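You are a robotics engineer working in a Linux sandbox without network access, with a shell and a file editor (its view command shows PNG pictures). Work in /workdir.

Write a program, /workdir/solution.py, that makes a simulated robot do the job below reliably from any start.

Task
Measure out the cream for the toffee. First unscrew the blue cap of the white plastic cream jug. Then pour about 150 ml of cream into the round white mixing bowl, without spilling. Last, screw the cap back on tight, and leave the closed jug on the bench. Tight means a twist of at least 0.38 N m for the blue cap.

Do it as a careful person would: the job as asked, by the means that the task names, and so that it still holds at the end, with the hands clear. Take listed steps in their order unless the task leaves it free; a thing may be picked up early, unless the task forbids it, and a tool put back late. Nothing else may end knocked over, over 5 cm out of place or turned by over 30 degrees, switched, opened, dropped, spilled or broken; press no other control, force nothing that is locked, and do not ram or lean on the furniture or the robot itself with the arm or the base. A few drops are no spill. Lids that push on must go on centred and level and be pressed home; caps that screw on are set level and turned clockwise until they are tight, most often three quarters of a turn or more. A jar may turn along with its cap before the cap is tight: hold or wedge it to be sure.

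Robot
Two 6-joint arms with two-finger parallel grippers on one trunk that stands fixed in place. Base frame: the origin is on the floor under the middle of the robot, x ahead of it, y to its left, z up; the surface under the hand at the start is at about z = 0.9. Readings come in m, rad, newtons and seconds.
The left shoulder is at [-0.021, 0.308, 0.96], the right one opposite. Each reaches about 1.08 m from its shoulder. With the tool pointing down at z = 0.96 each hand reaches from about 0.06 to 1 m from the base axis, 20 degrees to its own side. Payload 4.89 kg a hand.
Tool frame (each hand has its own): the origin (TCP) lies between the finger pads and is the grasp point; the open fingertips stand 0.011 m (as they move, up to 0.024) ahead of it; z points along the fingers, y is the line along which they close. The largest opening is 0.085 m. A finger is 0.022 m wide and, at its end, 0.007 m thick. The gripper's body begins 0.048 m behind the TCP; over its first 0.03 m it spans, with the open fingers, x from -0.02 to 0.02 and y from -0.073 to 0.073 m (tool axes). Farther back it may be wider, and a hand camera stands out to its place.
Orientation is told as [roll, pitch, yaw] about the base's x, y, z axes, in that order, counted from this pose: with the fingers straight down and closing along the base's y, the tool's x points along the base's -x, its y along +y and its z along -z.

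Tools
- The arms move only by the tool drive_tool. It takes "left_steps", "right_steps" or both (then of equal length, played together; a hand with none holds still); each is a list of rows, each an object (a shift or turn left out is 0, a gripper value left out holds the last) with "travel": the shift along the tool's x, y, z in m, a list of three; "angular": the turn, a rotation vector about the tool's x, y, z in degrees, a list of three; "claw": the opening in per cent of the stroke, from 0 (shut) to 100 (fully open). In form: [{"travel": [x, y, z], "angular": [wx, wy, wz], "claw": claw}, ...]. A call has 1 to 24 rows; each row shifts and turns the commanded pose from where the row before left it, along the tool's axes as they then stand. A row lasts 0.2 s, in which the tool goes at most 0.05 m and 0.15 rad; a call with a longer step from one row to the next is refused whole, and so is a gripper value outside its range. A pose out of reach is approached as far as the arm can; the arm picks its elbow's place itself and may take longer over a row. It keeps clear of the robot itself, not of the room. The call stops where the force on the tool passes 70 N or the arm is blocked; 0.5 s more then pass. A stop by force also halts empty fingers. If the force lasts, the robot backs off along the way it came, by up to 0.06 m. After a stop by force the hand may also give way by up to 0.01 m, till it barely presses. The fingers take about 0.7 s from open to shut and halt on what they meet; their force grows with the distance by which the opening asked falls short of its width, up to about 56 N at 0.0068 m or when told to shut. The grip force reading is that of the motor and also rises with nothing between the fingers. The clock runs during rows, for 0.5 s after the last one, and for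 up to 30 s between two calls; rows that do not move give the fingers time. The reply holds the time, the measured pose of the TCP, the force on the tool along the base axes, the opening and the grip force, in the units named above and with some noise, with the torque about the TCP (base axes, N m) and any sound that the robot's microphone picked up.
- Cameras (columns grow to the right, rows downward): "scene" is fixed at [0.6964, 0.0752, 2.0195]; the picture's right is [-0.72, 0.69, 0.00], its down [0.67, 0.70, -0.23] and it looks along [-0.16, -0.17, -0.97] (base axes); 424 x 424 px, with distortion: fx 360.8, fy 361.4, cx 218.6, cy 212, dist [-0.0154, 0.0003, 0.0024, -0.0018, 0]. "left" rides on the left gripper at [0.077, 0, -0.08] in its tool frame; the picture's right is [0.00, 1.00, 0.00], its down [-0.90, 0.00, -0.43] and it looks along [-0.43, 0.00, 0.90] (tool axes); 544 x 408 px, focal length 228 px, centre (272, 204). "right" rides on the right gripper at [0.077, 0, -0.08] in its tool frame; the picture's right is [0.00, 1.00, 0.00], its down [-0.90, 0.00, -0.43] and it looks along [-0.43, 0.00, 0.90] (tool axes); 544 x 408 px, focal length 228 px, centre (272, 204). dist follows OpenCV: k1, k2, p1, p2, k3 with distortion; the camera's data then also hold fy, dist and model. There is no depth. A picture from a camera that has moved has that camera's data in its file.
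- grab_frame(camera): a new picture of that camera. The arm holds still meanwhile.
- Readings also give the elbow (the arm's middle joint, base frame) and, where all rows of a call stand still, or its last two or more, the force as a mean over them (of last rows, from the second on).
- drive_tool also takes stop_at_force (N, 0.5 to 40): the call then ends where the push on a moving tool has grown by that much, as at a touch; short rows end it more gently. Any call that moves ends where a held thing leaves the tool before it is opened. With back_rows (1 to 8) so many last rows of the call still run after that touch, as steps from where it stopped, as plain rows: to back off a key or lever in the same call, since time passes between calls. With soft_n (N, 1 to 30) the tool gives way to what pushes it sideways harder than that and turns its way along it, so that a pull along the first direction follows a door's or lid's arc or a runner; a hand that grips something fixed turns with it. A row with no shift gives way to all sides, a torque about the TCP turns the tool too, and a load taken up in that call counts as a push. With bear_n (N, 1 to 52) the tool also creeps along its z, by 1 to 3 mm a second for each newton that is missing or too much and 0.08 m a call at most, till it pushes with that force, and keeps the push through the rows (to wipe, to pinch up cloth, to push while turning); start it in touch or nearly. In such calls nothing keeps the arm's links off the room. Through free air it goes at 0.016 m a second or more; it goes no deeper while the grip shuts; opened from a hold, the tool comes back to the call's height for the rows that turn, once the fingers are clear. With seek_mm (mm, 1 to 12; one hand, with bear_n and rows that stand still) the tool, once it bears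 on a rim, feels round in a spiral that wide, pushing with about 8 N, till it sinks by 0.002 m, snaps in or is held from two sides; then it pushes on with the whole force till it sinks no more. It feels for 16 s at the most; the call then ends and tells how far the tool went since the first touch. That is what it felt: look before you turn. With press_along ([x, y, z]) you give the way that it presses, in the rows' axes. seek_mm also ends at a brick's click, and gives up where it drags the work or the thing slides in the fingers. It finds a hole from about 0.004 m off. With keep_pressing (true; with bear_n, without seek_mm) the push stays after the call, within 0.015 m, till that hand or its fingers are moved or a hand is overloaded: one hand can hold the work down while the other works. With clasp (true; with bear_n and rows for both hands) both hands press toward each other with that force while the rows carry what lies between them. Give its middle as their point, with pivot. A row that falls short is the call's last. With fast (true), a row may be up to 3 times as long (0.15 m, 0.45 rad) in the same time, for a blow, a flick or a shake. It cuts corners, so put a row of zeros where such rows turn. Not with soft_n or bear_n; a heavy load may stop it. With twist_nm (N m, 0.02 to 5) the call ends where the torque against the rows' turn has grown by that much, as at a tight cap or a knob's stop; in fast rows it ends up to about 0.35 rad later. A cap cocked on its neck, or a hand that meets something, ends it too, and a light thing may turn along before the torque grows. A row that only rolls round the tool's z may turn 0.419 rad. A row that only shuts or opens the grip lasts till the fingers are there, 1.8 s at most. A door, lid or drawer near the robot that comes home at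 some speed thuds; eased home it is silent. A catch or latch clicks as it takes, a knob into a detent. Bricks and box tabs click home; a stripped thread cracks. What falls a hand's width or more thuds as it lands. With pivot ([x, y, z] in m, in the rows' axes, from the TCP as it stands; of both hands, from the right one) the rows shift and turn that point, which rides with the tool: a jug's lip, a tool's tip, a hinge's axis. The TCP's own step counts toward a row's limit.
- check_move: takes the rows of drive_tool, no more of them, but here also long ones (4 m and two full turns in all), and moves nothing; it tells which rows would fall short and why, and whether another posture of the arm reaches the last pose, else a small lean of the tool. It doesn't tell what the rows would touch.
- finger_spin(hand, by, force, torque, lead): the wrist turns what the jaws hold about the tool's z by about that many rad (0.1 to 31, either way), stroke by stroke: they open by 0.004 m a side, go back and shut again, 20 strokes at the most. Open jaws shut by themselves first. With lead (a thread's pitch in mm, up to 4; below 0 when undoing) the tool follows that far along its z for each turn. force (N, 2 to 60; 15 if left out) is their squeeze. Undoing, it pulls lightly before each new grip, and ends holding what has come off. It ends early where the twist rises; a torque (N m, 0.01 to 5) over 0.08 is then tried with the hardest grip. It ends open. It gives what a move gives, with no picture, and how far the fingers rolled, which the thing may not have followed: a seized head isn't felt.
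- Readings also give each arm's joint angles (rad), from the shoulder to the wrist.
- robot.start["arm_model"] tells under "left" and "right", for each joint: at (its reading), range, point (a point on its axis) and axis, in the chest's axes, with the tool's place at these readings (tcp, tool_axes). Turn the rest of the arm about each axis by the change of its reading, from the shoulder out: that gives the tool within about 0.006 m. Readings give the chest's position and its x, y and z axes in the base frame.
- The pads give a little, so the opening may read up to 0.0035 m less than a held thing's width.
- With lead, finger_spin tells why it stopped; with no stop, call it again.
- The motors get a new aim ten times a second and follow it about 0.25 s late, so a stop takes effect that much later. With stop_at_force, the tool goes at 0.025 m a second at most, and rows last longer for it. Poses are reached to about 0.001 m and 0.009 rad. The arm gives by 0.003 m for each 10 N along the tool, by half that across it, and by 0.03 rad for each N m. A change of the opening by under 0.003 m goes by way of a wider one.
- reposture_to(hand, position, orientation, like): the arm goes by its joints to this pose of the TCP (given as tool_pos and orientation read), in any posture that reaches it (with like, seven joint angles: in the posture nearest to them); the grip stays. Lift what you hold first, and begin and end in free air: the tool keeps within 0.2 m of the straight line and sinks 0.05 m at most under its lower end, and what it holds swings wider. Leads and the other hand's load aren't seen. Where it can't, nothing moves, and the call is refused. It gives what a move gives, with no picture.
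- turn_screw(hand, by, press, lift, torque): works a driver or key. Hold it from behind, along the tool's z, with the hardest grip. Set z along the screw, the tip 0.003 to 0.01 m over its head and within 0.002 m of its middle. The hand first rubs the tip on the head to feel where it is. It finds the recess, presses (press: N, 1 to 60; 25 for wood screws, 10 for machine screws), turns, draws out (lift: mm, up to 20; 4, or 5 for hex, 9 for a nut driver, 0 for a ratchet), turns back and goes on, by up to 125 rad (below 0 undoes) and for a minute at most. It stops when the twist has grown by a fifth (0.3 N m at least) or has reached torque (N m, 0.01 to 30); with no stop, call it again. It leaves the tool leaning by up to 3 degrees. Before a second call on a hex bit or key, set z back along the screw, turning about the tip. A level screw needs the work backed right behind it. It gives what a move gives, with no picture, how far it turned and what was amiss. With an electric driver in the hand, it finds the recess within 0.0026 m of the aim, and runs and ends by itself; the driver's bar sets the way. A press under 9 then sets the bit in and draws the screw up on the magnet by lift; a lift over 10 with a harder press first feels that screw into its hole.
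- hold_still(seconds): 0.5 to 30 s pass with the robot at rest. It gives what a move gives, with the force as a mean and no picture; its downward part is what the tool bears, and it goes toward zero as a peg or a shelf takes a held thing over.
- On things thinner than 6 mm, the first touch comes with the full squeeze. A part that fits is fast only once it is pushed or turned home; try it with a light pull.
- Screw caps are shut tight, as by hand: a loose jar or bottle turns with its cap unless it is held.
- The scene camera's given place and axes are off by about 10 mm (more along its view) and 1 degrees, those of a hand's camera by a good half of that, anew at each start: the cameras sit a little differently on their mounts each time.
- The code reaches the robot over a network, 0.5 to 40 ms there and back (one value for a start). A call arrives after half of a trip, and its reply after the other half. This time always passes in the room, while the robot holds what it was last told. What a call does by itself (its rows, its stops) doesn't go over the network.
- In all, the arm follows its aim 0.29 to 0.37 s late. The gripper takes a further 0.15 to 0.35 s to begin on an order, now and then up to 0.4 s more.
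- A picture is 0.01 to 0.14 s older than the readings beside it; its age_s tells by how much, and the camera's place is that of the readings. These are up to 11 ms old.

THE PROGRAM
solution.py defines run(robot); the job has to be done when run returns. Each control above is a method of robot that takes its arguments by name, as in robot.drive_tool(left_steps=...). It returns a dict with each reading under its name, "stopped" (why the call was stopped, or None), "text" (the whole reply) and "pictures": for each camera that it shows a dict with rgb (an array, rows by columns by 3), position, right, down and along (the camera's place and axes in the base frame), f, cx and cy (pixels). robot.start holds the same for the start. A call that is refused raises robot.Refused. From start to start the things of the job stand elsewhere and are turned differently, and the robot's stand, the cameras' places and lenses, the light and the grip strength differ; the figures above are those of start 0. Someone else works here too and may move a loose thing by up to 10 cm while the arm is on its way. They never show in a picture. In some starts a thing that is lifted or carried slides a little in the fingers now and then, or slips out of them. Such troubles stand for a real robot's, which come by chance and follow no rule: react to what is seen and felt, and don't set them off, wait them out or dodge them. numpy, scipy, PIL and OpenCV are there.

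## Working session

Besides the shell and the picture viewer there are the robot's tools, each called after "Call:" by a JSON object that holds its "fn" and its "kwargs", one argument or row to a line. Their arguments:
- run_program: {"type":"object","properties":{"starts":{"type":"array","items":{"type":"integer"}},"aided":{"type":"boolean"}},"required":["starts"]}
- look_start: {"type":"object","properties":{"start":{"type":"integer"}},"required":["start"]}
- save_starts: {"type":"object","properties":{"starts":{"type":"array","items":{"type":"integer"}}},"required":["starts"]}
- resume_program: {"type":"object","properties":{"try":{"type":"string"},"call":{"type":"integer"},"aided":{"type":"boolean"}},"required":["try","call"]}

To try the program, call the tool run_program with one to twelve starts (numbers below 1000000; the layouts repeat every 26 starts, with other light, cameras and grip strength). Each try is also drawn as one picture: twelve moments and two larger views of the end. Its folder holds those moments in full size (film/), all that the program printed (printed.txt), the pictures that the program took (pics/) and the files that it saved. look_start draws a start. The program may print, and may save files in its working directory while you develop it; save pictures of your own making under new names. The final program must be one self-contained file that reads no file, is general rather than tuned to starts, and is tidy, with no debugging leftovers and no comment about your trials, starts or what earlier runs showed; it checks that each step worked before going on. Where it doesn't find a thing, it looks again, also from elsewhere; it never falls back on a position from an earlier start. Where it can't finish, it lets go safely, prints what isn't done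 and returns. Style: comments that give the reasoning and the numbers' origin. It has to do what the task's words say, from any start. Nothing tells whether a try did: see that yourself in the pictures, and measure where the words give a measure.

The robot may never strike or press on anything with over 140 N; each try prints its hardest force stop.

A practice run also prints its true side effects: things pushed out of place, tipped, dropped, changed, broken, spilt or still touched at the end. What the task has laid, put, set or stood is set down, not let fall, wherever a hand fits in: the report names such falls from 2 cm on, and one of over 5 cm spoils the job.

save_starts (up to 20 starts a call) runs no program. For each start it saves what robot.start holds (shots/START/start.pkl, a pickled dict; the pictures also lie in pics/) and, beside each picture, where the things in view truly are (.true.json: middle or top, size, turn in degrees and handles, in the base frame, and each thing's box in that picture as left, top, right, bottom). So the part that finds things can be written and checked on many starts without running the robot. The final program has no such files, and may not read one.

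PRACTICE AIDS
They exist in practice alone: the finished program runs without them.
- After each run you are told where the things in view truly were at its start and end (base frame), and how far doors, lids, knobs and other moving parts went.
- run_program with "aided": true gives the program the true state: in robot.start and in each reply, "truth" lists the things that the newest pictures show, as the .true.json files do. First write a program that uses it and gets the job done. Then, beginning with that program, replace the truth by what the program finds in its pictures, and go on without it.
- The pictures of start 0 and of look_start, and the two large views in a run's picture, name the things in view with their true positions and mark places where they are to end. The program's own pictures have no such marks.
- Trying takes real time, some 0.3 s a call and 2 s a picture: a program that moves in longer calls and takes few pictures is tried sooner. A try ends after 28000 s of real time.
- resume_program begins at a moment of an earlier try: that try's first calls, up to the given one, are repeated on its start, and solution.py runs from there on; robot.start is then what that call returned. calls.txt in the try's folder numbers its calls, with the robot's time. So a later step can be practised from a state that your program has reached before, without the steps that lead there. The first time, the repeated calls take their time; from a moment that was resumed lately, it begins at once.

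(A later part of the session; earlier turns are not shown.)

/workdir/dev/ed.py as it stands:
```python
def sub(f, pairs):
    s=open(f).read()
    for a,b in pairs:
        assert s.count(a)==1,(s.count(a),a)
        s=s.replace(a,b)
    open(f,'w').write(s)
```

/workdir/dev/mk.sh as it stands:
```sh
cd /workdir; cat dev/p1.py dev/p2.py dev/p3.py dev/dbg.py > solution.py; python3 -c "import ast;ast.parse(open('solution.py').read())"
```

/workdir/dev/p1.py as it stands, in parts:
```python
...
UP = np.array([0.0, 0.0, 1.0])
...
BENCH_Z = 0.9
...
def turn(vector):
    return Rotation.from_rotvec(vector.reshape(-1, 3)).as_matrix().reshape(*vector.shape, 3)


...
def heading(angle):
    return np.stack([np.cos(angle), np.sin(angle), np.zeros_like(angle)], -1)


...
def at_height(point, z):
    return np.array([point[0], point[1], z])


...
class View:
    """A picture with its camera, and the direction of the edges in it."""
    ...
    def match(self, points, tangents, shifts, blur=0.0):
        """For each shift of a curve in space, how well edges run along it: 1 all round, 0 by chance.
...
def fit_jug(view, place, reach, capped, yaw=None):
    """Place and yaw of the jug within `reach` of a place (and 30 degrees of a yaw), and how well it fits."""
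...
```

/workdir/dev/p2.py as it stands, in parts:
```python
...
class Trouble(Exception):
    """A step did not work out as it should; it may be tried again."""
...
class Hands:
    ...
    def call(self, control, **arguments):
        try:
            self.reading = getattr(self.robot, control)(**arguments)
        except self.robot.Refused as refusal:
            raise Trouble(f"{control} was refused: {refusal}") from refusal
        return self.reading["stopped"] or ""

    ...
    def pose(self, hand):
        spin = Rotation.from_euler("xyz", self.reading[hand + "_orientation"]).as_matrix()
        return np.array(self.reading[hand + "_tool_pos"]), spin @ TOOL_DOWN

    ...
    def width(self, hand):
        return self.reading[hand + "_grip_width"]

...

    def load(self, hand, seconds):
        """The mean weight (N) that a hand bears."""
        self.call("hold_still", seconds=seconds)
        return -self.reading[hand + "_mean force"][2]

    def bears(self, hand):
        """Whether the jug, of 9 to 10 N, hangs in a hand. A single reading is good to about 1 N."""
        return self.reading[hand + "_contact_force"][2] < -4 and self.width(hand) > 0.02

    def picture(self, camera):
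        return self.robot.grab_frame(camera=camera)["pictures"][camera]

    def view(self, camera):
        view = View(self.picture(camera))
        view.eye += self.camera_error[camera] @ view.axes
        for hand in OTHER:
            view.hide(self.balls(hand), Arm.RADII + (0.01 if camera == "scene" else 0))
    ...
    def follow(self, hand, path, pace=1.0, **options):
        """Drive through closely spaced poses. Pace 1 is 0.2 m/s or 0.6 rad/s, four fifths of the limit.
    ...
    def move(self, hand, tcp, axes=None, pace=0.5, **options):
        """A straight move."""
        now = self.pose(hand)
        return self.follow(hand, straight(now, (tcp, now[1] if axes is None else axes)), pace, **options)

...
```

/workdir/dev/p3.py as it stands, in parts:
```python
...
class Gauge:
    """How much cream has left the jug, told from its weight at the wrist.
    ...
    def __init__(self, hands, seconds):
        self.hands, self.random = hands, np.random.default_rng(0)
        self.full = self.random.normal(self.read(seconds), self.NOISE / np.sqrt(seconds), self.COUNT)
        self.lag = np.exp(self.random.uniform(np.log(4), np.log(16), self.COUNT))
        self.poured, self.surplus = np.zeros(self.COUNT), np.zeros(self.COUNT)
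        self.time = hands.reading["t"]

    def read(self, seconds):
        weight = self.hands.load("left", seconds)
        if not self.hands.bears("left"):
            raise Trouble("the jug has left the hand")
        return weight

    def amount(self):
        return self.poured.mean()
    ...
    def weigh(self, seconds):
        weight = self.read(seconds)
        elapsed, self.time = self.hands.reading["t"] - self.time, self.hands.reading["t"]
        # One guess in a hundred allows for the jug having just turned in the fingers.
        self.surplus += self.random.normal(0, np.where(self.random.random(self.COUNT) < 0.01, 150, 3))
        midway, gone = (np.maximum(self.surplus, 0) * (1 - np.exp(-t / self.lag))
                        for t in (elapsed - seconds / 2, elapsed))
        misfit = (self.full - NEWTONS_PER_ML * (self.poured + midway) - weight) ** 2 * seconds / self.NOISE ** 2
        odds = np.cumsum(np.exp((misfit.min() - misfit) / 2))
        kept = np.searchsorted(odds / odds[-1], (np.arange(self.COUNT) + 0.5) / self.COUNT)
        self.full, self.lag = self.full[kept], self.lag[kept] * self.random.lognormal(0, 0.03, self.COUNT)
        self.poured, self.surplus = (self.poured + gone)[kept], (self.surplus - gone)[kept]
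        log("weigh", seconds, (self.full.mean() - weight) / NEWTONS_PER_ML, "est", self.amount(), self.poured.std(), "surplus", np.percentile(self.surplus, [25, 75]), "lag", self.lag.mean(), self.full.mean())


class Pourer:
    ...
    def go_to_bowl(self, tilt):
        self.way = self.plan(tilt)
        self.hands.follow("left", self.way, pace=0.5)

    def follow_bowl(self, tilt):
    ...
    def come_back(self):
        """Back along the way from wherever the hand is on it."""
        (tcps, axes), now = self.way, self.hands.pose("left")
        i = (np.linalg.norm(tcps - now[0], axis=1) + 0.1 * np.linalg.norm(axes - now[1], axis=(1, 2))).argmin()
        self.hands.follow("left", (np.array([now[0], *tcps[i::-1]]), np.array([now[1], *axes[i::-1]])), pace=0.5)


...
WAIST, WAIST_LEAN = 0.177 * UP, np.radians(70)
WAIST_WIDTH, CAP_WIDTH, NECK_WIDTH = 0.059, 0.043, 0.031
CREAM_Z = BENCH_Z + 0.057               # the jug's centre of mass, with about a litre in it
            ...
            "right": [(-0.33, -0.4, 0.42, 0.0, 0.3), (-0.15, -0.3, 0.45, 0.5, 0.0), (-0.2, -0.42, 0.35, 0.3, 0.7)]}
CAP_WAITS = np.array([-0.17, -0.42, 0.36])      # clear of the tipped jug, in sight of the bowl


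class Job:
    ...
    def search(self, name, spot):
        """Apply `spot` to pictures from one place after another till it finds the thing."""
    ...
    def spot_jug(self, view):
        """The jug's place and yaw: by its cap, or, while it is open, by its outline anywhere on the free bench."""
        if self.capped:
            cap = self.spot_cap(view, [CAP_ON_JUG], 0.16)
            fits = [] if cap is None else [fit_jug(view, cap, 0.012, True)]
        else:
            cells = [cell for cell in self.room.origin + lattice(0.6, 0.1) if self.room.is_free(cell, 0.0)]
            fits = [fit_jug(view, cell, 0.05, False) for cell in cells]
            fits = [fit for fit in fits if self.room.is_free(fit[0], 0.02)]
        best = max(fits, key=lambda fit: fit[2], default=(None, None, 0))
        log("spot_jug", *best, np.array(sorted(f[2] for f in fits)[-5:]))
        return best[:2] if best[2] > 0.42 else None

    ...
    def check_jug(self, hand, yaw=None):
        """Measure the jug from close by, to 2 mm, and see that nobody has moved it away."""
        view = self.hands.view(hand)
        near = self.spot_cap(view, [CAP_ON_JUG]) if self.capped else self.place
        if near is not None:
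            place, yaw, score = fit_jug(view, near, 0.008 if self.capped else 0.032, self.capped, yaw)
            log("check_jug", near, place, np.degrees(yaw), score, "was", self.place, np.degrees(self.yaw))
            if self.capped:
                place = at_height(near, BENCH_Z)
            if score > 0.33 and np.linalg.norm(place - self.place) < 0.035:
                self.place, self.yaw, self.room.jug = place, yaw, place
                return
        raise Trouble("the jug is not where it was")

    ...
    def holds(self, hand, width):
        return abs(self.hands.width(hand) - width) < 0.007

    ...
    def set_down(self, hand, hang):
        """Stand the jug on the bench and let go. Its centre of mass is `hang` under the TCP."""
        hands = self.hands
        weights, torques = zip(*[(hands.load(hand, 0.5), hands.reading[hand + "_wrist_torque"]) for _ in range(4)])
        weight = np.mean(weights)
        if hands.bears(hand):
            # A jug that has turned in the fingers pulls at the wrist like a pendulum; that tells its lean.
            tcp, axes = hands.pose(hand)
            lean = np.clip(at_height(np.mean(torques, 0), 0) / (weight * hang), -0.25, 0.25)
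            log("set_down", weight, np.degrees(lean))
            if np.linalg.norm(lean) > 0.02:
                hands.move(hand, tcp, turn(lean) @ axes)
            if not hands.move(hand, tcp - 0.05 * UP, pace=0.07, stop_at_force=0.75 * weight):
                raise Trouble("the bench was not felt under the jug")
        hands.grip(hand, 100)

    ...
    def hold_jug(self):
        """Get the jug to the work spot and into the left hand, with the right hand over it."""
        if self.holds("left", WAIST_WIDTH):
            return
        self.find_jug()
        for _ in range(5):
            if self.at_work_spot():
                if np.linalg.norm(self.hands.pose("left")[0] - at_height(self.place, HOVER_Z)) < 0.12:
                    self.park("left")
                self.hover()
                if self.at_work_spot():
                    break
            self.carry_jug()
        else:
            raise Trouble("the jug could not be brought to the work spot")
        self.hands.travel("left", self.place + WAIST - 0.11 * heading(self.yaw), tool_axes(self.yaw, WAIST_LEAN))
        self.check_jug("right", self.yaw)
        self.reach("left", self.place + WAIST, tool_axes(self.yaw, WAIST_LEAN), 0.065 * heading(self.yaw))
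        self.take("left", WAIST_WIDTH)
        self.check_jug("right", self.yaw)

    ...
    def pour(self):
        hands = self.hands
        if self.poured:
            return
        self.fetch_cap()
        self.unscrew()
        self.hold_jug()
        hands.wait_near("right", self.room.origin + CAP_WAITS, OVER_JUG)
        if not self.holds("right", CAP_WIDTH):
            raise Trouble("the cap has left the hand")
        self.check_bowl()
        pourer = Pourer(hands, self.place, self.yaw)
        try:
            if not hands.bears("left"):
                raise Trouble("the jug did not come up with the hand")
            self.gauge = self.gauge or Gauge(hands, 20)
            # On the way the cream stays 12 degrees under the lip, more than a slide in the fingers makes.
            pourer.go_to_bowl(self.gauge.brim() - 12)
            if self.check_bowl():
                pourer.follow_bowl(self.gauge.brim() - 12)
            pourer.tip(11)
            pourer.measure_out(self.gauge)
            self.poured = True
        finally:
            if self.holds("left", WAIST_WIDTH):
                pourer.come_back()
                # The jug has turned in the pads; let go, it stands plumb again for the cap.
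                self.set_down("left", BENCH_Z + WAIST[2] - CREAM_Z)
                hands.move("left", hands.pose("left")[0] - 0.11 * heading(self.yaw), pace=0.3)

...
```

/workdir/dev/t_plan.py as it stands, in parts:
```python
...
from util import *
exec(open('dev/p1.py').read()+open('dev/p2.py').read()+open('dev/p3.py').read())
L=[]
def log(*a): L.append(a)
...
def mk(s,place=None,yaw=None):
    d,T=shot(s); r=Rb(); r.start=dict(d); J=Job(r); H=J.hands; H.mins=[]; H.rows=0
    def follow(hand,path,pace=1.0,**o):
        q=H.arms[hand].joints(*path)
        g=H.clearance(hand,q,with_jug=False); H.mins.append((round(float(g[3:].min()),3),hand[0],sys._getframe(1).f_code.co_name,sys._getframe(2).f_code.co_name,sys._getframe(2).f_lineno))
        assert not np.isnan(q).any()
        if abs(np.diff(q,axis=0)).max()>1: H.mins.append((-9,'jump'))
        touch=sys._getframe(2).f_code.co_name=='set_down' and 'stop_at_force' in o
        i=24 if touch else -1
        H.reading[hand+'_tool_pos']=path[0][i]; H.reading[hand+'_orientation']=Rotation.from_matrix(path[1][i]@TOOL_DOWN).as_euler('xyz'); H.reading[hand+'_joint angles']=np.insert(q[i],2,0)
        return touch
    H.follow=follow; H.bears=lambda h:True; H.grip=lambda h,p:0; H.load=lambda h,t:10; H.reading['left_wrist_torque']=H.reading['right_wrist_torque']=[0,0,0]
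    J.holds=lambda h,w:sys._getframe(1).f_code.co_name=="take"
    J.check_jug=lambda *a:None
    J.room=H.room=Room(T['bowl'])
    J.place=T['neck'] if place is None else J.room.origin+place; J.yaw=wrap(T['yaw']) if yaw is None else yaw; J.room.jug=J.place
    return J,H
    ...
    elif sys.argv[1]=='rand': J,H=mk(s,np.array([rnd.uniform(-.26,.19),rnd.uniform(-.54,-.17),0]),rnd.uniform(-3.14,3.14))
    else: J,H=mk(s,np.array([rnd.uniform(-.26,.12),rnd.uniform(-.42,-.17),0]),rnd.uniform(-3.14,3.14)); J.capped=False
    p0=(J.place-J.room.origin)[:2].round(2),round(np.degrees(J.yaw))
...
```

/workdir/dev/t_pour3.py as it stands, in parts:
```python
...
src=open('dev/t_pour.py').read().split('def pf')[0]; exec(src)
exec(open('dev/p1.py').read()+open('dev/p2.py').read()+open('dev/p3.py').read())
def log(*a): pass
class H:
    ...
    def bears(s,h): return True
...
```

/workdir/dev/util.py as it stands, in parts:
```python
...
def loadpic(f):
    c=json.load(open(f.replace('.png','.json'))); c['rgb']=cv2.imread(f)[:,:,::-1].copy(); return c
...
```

View /workdir/dev/m.png

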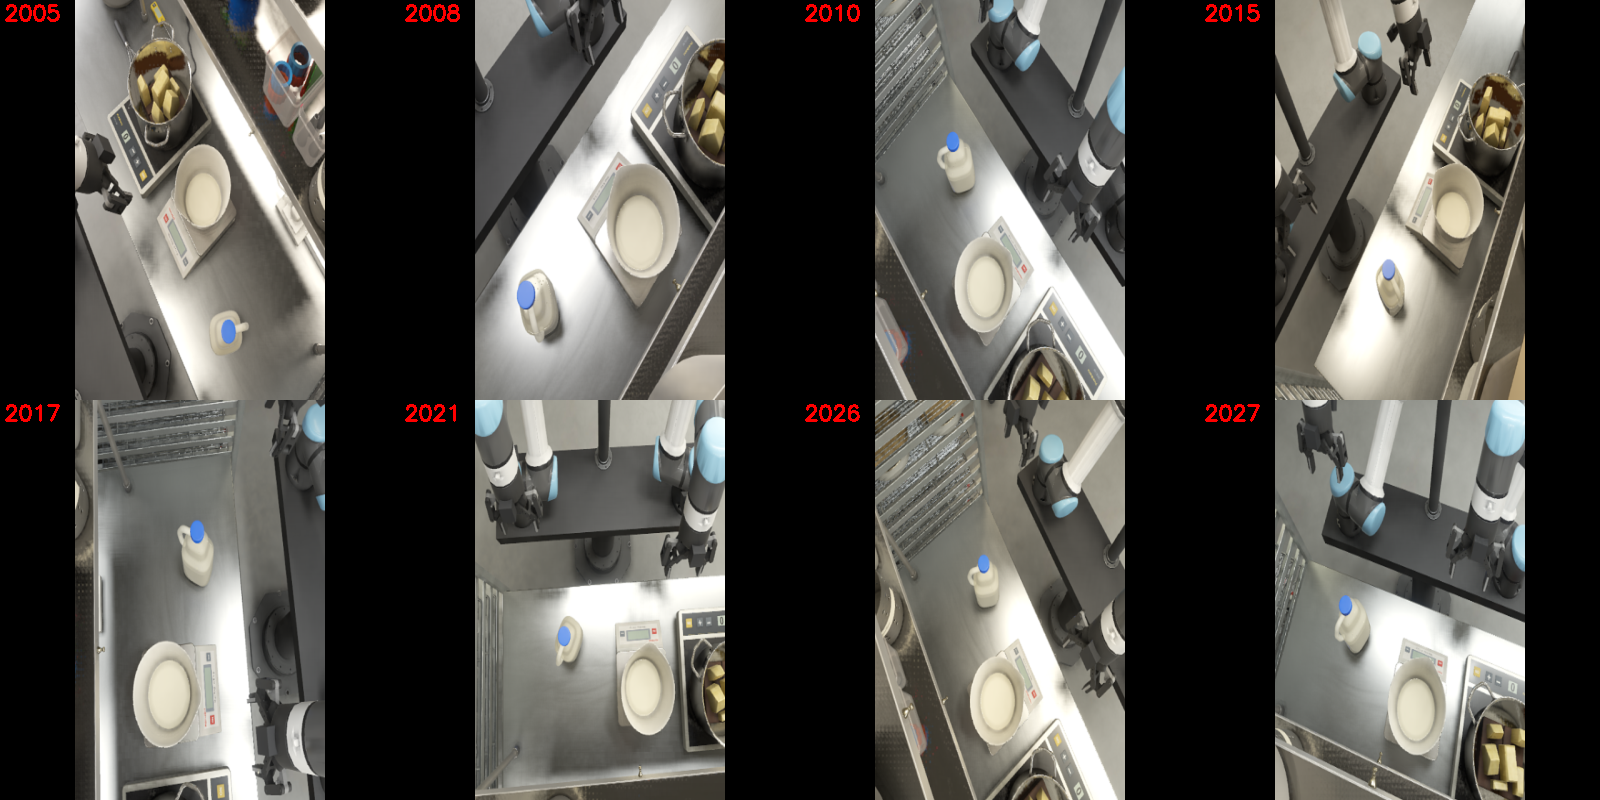

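```bash
cd /workdir; cat runs/02[56]*/printed.txt | grep check_jug | sed 's/.*\] \(-\?[0-9.]* [0-9.]*\) was.*/\1/' | awk '{print $2}' | sort -n | head -5 | tr '\n' ' '; echo
python3 - <<'E'
import re,ast,glob,numpy as np
from scipy.spatial.transform import Rotation as R
for f in sorted(glob.glob('/workdir/runs/02[56]*/trace.txt')):
    a=[];w=[]
    for l in open(f):
        m=re.match(r"([\d.]+) (\w+) (\{.*?\}) (\('l'.*?\))",l); h=ast.literal_eval(m[4])
        if m[2]=='hold_still' and h[5]<0.07 and h[5]>0.05: a.append(np.degrees(np.arcsin(-R.from_euler('xyz',h[2]).apply([0,1,0])[2]))); w.append(h[5])
    print(f.split('/')[-2],'max tilt %.1f'%max(a),'width',w[0],min(w),max(w),w[-1])
E
cat > dev/t10.py <<'E'
import sys,re,os; sys.path.insert(0,'/workdir/dev')
from util import *
exec(open('dev/p1.py').read())
rnd=np.random.default_rng(0)
for run in sorted(glob.glob('runs/026*')):
    T=open(run+'/printed.txt').read()
    e=np.array(re.search(r'mount right \[(.*?)\]',T)[1].split(),float)
    m=re.findall(r'check_jug \[.*? 0.9 +\] \[(.*?)\] (\S+) (\S+)',T)[0]; p=np.array(m[0].split(),float)
    fs=sorted(glob.glob(run+'/pics/*_right.png')); n=[int(os.path.basename(f)[:3]) for f in fs]; f=fs[int(np.argmax(np.diff(n)))+1]
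    v=View(loadpic(f)); v.eye+=e@v.axes
    out=[]
    for k in range(10):
        d=rnd.uniform(0.04,0.1); q,y,s=fit_jug(v,p+d*heading(np.array(rnd.uniform(0,6.28))),0.032,False)
        if np.linalg.norm(q-p)>0.006: out.append(round(float(s),2))
    print(run,'true %.2f'%fit_jug(v,p,0.032,False)[2],'false',sorted(out),flush=True)
E
python3 dev/t10.py
```

```text
0.461 0.525 0.538 0.539 0.540 
025_start2003 max tilt 87.1 width 0.0579 0.0578 0.0579 0.0578
025_start2004 max tilt 88.1 width 0.0576 0.0576 0.0576 0.0576
025_start2020 max tilt 88.4 width 0.0573 0.0573 0.0573 0.0573
026_start2005 max tilt 87.0 width 0.058 0.058 0.058 0.058
026_start2008 max tilt 87.3 width 0.0581 0.0581 0.0581 0.0581
026_start2010 max tilt 86.0 width 0.058 0.0576 0.058 0.0576
026_start2015 max tilt 88.1 width 0.0574 0.0556 0.0574 0.0556
026_start2017 max tilt 87.8 width 0.0582 0.0552 0.0582 0.0552
026_start2021 max tilt 88.4 width 0.0587 0.057 0.0587 0.057
026_start2026 max tilt 87.6 width 0.0576 0.0576 0.0576 0.0576
026_start2027 max tilt 88.1 width 0.0578 0.0578 0.0578 0.0578
runs/026_start2005 true 0.68 false [0.19, 0.2, 0.21, 0.21, 0.26, 0.26, 0.26, 0.27, 0.28, 0.42]
runs/026_start2008 true 0.68 false [0.18, 0.23, 0.25, 0.28, 0.29, 0.31, 0.32, 0.33, 0.38]
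runs/026_start2010 true 0.64 false [0.17, 0.23, 0.25, 0.27, 0.27, 0.28, 0.29, 0.29, 0.39]
runs/026_start2015 true 0.63 false [0.18, 0.22, 0.22, 0.24, 0.25, 0.25, 0.27, 0.34, 0.36]
runs/026_start2017 true 0.70 false [0.13, 0.19, 0.2, 0.21, 0.21, 0.21, 0.21, 0.25, 0.39]
runs/026_start2021 true 0.67 false [0.21, 0.22, 0.23, 0.27, 0.27, 0.28, 0.28, 0.33, 0.35]
runs/026_start2026 true 0.66 false [0.27, 0.27, 0.28, 0.29, 0.31, 0.32, 0.33, 0.33, 0.37, 0.37]
runs/026_start2027 true 0.66 false [0.21, 0.24, 0.25, 0.25, 0.26, 0.28, 0.33]
```

```bash
cd /workdir; python3 - <<'E'
import sys; sys.path.insert(0,'dev')
from ed import sub
sub('dev/p3.py',[
('''        self.hands.follow("left", self.way, pace=0.5)
''','''        if self.hands.follow("left", self.way, pace=0.5, stop_at_force=6):
            raise Trouble("the jug slipped or met something on its way to the bowl")
'''),
('''        """Back along the way from wherever the hand is on it."""
        (tcps, axes), now = self.way, self.hands.pose("left")
        i = (np.linalg.norm(tcps - now[0], axis=1) + 0.1 * np.linalg.norm(axes - now[1], axis=(1, 2))).argmin()
        self.hands.follow("left", (np.array([now[0], *tcps[i::-1]]), np.array([now[1], *axes[i::-1]])), pace=0.5)
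''','''        """Back along the way from wherever the hand is on it; higher up, if the jug has slid down and touches."""
        tcps, axes = self.way
        for higher in (0.0, 0.02, 0.04):
            tcp, now = self.hands.pose("left")
            i = (np.linalg.norm(tcps - tcp, axis=1) + 0.1 * np.linalg.norm(axes - now, axis=(1, 2))).argmin()
            way = np.array([tcp, *(tcps[i::-1] + higher * UP)]), np.array([now, *axes[i::-1]])
            if not self.hands.follow("left", way, pace=0.5, stop_at_force=6) or not self.hands.bears("left"):
                return
'''),
('''            if self.holds("left", WAIST_WIDTH):
                pourer.come_back()
''','''            if hands.width("left") > NECK_WIDTH:        # by the waist, or slid to the narrower shoulder
                pourer.come_back()
'''),
('''            if score > 0.33 and np.linalg.norm(place - self.place) < 0.035:
''','''            if score > (0.33 if self.capped else JUG_SCORE) and np.linalg.norm(place - self.place) < 0.035:
'''),
('''best[2] > 0.42 else None''','''best[2] > JUG_SCORE else None'''),
('''CAP_WAITS = np.array([-0.17, -0.42, 0.36])      # clear of the tipped jug, in sight of the bowl
''','''CAP_WAITS = np.array([-0.17, -0.42, 0.36])      # clear of the tipped jug, in sight of the bowl
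JUG_SCORE = 0.42        # the jug's outline matches the jug by 0.5 to 0.9, and clutter by 0.2 to 0.4
'''),
])
E
grep -n "held thing left" runs/00[79]*/printed.txt | cut -c1-400; grep -n -B3 -A6 "held thing left" runs/009*/printed.txt | cut -c1-260 | head -40
```

```text
runs/007_start23/printed.txt:4:STOP stopped in row 8 (left hand): the held thing left the tool; the commanded pose is now the measured one
runs/007_start23/printed.txt:5:75 t 124.3 [0.6249, 0.0678, 1.1817] [-1.478, -0.257, 1.035] F [0.4, 0.1, 0.2] T [0.0, 0.01, -0.03] w 0.0 37.9 stopped in row 8 (left hand): the held thing left the tool; the commanded pose is now the measured one
runs/009_start23/printed.txt:7:STOP stopped in row 3 (left hand): the held thing left the tool; the commanded pose is now the measured one
runs/009_start23/printed.txt:8:0.66 t 125.2 [0.6215, 0.049, 1.1793] [-1.457, -0.319, 1.033] F [-0.8, 0.5, -0.8] T [0.0, 0.0, -0.01] w 0.0003 40.0 stopped in row 3 (left hand): the held thing left the tool; the commanded pose is now the measured one
runs/009_start23/printed.txt:10:    >> ["left joints allow a turn about the tool's z of: [4.189, -1.745]", 'stopped in row 3 (left hand): the held thing left the tool; the commanded pose is now the measured one']
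4-0.33 t 123.4 [0.6165, 0.0266, 1.1787] [-1.422, -0.389, 1.016] F [-0.1, -0.5, -10.0] T [0.93, -0.14, -0.07] w 0.0571 46.3 None
5-    TRUE {'name': 'cream jug', 'centre': [0.616, -0.025, 1.153], 'yaw': -10.0, 'tilt': 61, 'foot_top_z': [1.053, 1.253]}
6-    >> ["left joints allow a turn about the tool's z of: [4.189, -1.745]"]
7:STOP stopped in row 3 (left hand): the held thing left the tool; the commanded pose is now the measured one
8:0.66 t 125.2 [0.6215, 0.049, 1.1793] [-1.457, -0.319, 1.033] F [-0.8, 0.5, -0.8] T [0.0, 0.0, -0.01] w 0.0003 40.0 stopped in row 3 (left hand): the held thing left the tool; the commanded pose is now the measured one
9-    TRUE {'name': 'cream jug', 'centre': [0.478, -0.001, 1.024], 'yaw': -49.0, 'tilt': 0, 'foot_top_z': [0.9, 1.148]}
10:    >> ["left joints allow a turn about the tool's z of: [4.189, -1.745]", 'stopped in row 3 (left hand): the held thing left the tool; the commanded pose is now the measured one']
```

```bash
cd /workdir; grep -h "left hand): the force" runs/026*/trace.txt | sed "s/('r', [^)]*)//" | cut -c1-200; grep -n -B8 "left hand): the force" runs/026_start2017/trace.txt | sed "s/('r', [^)]*)//" | cut -c1-200
```

```text
258.5 drive_tool {'left_steps': 19, 'stop_at_force': np.float64(6.676875)} ('l', [0.5203, -0.2275, 1.0812], [-0.269, -1.204, -0.152], [-0.7, 0.2, -8.0], [0.11, -0.04, 0.01], 0.0576)  stopped in row 12
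227.2 drive_tool {'left_steps': 20, 'stop_at_force': np.float64(6.590625000000001)} ('l', [0.4696, -0.1728, 1.0804], [-0.262, -1.22, -0.152], [0.6, 0.7, -5.9], [0.15, -0.13, -0.02], 0.0581)  stopped i
237.5 drive_tool {'left_steps': 19, 'stop_at_force': np.float64(6.684374999999999)} ('l', [0.5193, -0.178, 1.0833], [-0.292, -1.211, -0.194], [-0.3, 0.4, -7.3], [-0.03, 0.02, 0.0], 0.0572)  stopped in
242.3 drive_tool {'left_steps': 19, 'stop_at_force': np.float64(6.733124999999999)} ('l', [0.5679, -0.1733, 1.0915], [-0.272, -1.258, -0.126], [0.3, -0.1, -8.0], [0.03, -0.02, 0.04], 0.0556)  stopped 
224.4 drive_tool {'left_steps': 20, 'stop_at_force': np.float64(6.66375)} ('l', [0.5664, -0.1275, 1.0947], [-0.532, -1.339, 0.031], [-0.3, -0.4, -7.3], [0.14, 0.06, -0.03], 0.0552)  stopped in row 7 (
224.3 drive_tool {'left_steps': 19, 'stop_at_force': np.float64(6.436875)} ('l', [0.5112, -0.1719, 1.0857], [-0.328, -1.201, -0.197], [0.5, -0.3, -7.2], [-0.03, 0.02, -0.03], 0.057)  stopped in row 11
252.4 drive_tool {'left_steps': 19, 'stop_at_force': np.float64(6.654374999999999)} ('l', [0.5643, -0.225, 1.0806], [-0.296, -1.252, -0.171], [0.1, 0.4, -7.5], [0.11, 0.04, 0.0], 0.0576)  stopped in r
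227.4 drive_tool {'left_steps': 20, 'stop_at_force': np.float64(6.628125000000001)} ('l', [0.4576, -0.2206, 1.0804], [-0.286, -1.229, -0.152], [-0.1, 0.1, -5.3], [0.23, 0.0, -0.05], 0.0578)  stopped i
73-209.5 hold_still {'seconds': 15} ('l', [0.6686, 0.0731, 1.1996], [-1.588, -0.07, 1.056], [-0.03, 0.08, -8.83], [0.85, -0.26, 0.04], 0.0567)   []
74-213.2 drive_tool {'left_steps': 15} ('l', [0.6319, -0.0372, 1.1588], [-1.287, -0.733, 0.881], [0.1, -0.1, -9.1], [0.66, -0.28, -0.03], 0.0552)   []
75-216.8 drive_tool {'left_steps': 15} ('l', [0.5656, -0.1286, 1.1042], [-0.084, -1.234, -0.401], [-0.3, -0.4, -8.7], [-0.17, -0.11, -0.02], 0.0552)   []
76-217.8 hold_still {'seconds': 0.5} ('l', [0.5651, -0.1287, 1.1046], [-0.084, -1.234, -0.401], [0.01, 0.37, -8.84], [-0.14, -0.09, -0.02], 0.0552)   []
77-218.9 hold_still {'seconds': 0.5} ('l', [0.5651, -0.1287, 1.1046], [-0.084, -1.234, -0.401], [0.23, 0.1, -8.94], [-0.12, -0.1, -0.01], 0.0552)   []
78-219.9 hold_still {'seconds': 0.5} ('l', [0.5651, -0.1287, 1.1046], [-0.084, -1.234, -0.401], [0.29, 0.05, -8.95], [-0.1, -0.11, 0.0], 0.0552)   []
79-220.9 hold_still {'seconds': 0.5} ('l', [0.5651, -0.1287, 1.1046], [-0.084, -1.234, -0.401], [0.21, -0.06, -8.81], [-0.14, -0.1, 0.0], 0.0552)   []
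80-222.4 drive_tool {'left_steps': 4} ('l', [0.5661, -0.1291, 1.1052], [-0.398, -1.354, -0.097], [0.0, -0.2, -9.4], [-0.02, -0.01, -0.01], 0.0552)   []
81:224.4 drive_tool {'left_steps': 20, 'stop_at_force': np.float64(6.66375)} ('l', [0.5664, -0.1275, 1.0947], [-0.532, -1.339, 0.031], [-0.3, -0.4, -7.3], [0.14, 0.06, -0.03], 0.0552)  stopped in row 
```

```bash
cd /workdir; python3 - <<'E'
import sys; sys.path.insert(0,'dev')
from ed import sub
sub('dev/p3.py',[
('''        for higher in (0.0, 0.02, 0.04):
            tcp, now = self.hands.pose("left")
''','''        for higher in (0.0, 0.02, 0.04):
            self.hands.weigh("left", 1)     # an empty hand must not sweep back to where the jug may stand
            tcp, now = self.hands.pose("left")
'''),
('''stop_at_force=6) or not self.hands.bears("left"):''','''stop_at_force=6):'''),
('''            if not hands.bears("left"):
                raise Trouble("the jug did not come up with the hand")
            self.gauge = self.gauge or Gauge(hands, 20)
''','''            hands.weigh("left", 0.5)
            self.gauge = self.gauge or Gauge(hands, 20)
'''),
('''            if hands.width("left") > NECK_WIDTH:        # by the waist, or slid to the narrower shoulder
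                pourer.come_back()
                # The jug has turned in the pads; let go, it stands plumb again for the cap.
                self.set_down("left", BENCH_Z + WAIST[2] - CREAM_Z)
                hands.move("left", hands.pose("left")[0] - 0.11 * heading(self.yaw), pace=0.3)
''','''            pourer.come_back()
            # The jug has turned in the pads; let go, it stands plumb again for the cap.
            self.set_down("left", BENCH_Z + WAIST[2] - CREAM_Z)
            hands.move("left", hands.pose("left")[0] - 0.11 * heading(self.yaw), pace=0.3)
'''),
('''    def read(self, seconds):
        weight = self.hands.load("left", seconds)
        if not self.hands.bears("left"):
            raise Trouble("the jug has left the hand")
        return weight

''',''),
('''self.random.normal(self.read(seconds), self.NOISE''','''self.random.normal(hands.weigh("left", seconds), self.NOISE'''),
('''        weight = self.read(seconds)
''','''        weight = self.hands.weigh("left", seconds)
'''),
('''        weights, torques = zip(*[(hands.load(hand, 0.5), hands.reading[hand + "_wrist_torque"]) for _ in range(4)])
        weight = np.mean(weights)
        if hands.bears(hand):
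            # A jug that has turned in the fingers pulls at the wrist like a pendulum; that tells its lean.
            tcp, axes = hands.pose(hand)
            lean = np.clip(at_height(np.mean(torques, 0), 0) / (weight * hang), -0.25, 0.25)
            log("set_down", weight, np.degrees(lean))
            if np.linalg.norm(lean) > 0.02:
                hands.move(hand, tcp, turn(lean) @ axes)
            if not hands.move(hand, tcp - 0.05 * UP, pace=0.07, stop_at_force=0.75 * weight):
                raise Trouble("the bench was not felt under the jug")
''','''        weights, torques = zip(*[(hands.weigh(hand, 0.5), hands.reading[hand + "_wrist_torque"]) for _ in range(4)])
        weight = float(np.mean(weights))
        # A jug that has turned in the fingers pulls at the wrist like a pendulum; that tells its lean.
        tcp, axes = hands.pose(hand)
        lean = np.clip(at_height(np.mean(torques, 0), 0) / (weight * hang), -0.25, 0.25)
        log("set_down", weight, np.degrees(lean))
        if np.linalg.norm(lean) > 0.02:
            hands.move(hand, tcp, turn(lean) @ axes)
        if not hands.move(hand, tcp - 0.08 * UP, pace=0.07, stop_at_force=0.75 * weight):
            raise Trouble("the bench was not felt under the jug")
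'''),
])
sub('dev/p2.py',[
('''    def load(self, hand, seconds):
        """The mean weight (N) that a hand bears."""
        self.call("hold_still", seconds=seconds)
        return -self.reading[hand + "_mean force"][2]

''',''),
('''        return self.reading[hand + "_contact_force"][2] < -4 and self.width(hand) > 0.02
''','''        return self.reading[hand + "_contact_force"][2] < -4 and self.width(hand) > 0.02

    def weigh(self, hand, seconds):
        """The mean weight (N) of the jug in a hand."""
        self.call("hold_still", seconds=seconds)
        if not self.bears(hand):
            raise Trouble(f"the jug no longer hangs in the {hand} hand")
        return -self.reading[hand + "_mean force"][2]
'''),
])
E
sed -i 's/H.load=lambda h,t:10/H.weigh=lambda h,t:10/; s/i=24 if touch/i=15 if touch/; s/J.capped=False$/J.capped=J.screwed=False/' dev/t_plan.py; grep -n "\.load(\|\.read(" dev/p?.py; sh dev/mk.sh; python3 dev/t_plan.py true 2>&1 | grep -c " ok "
```

```text
26
```

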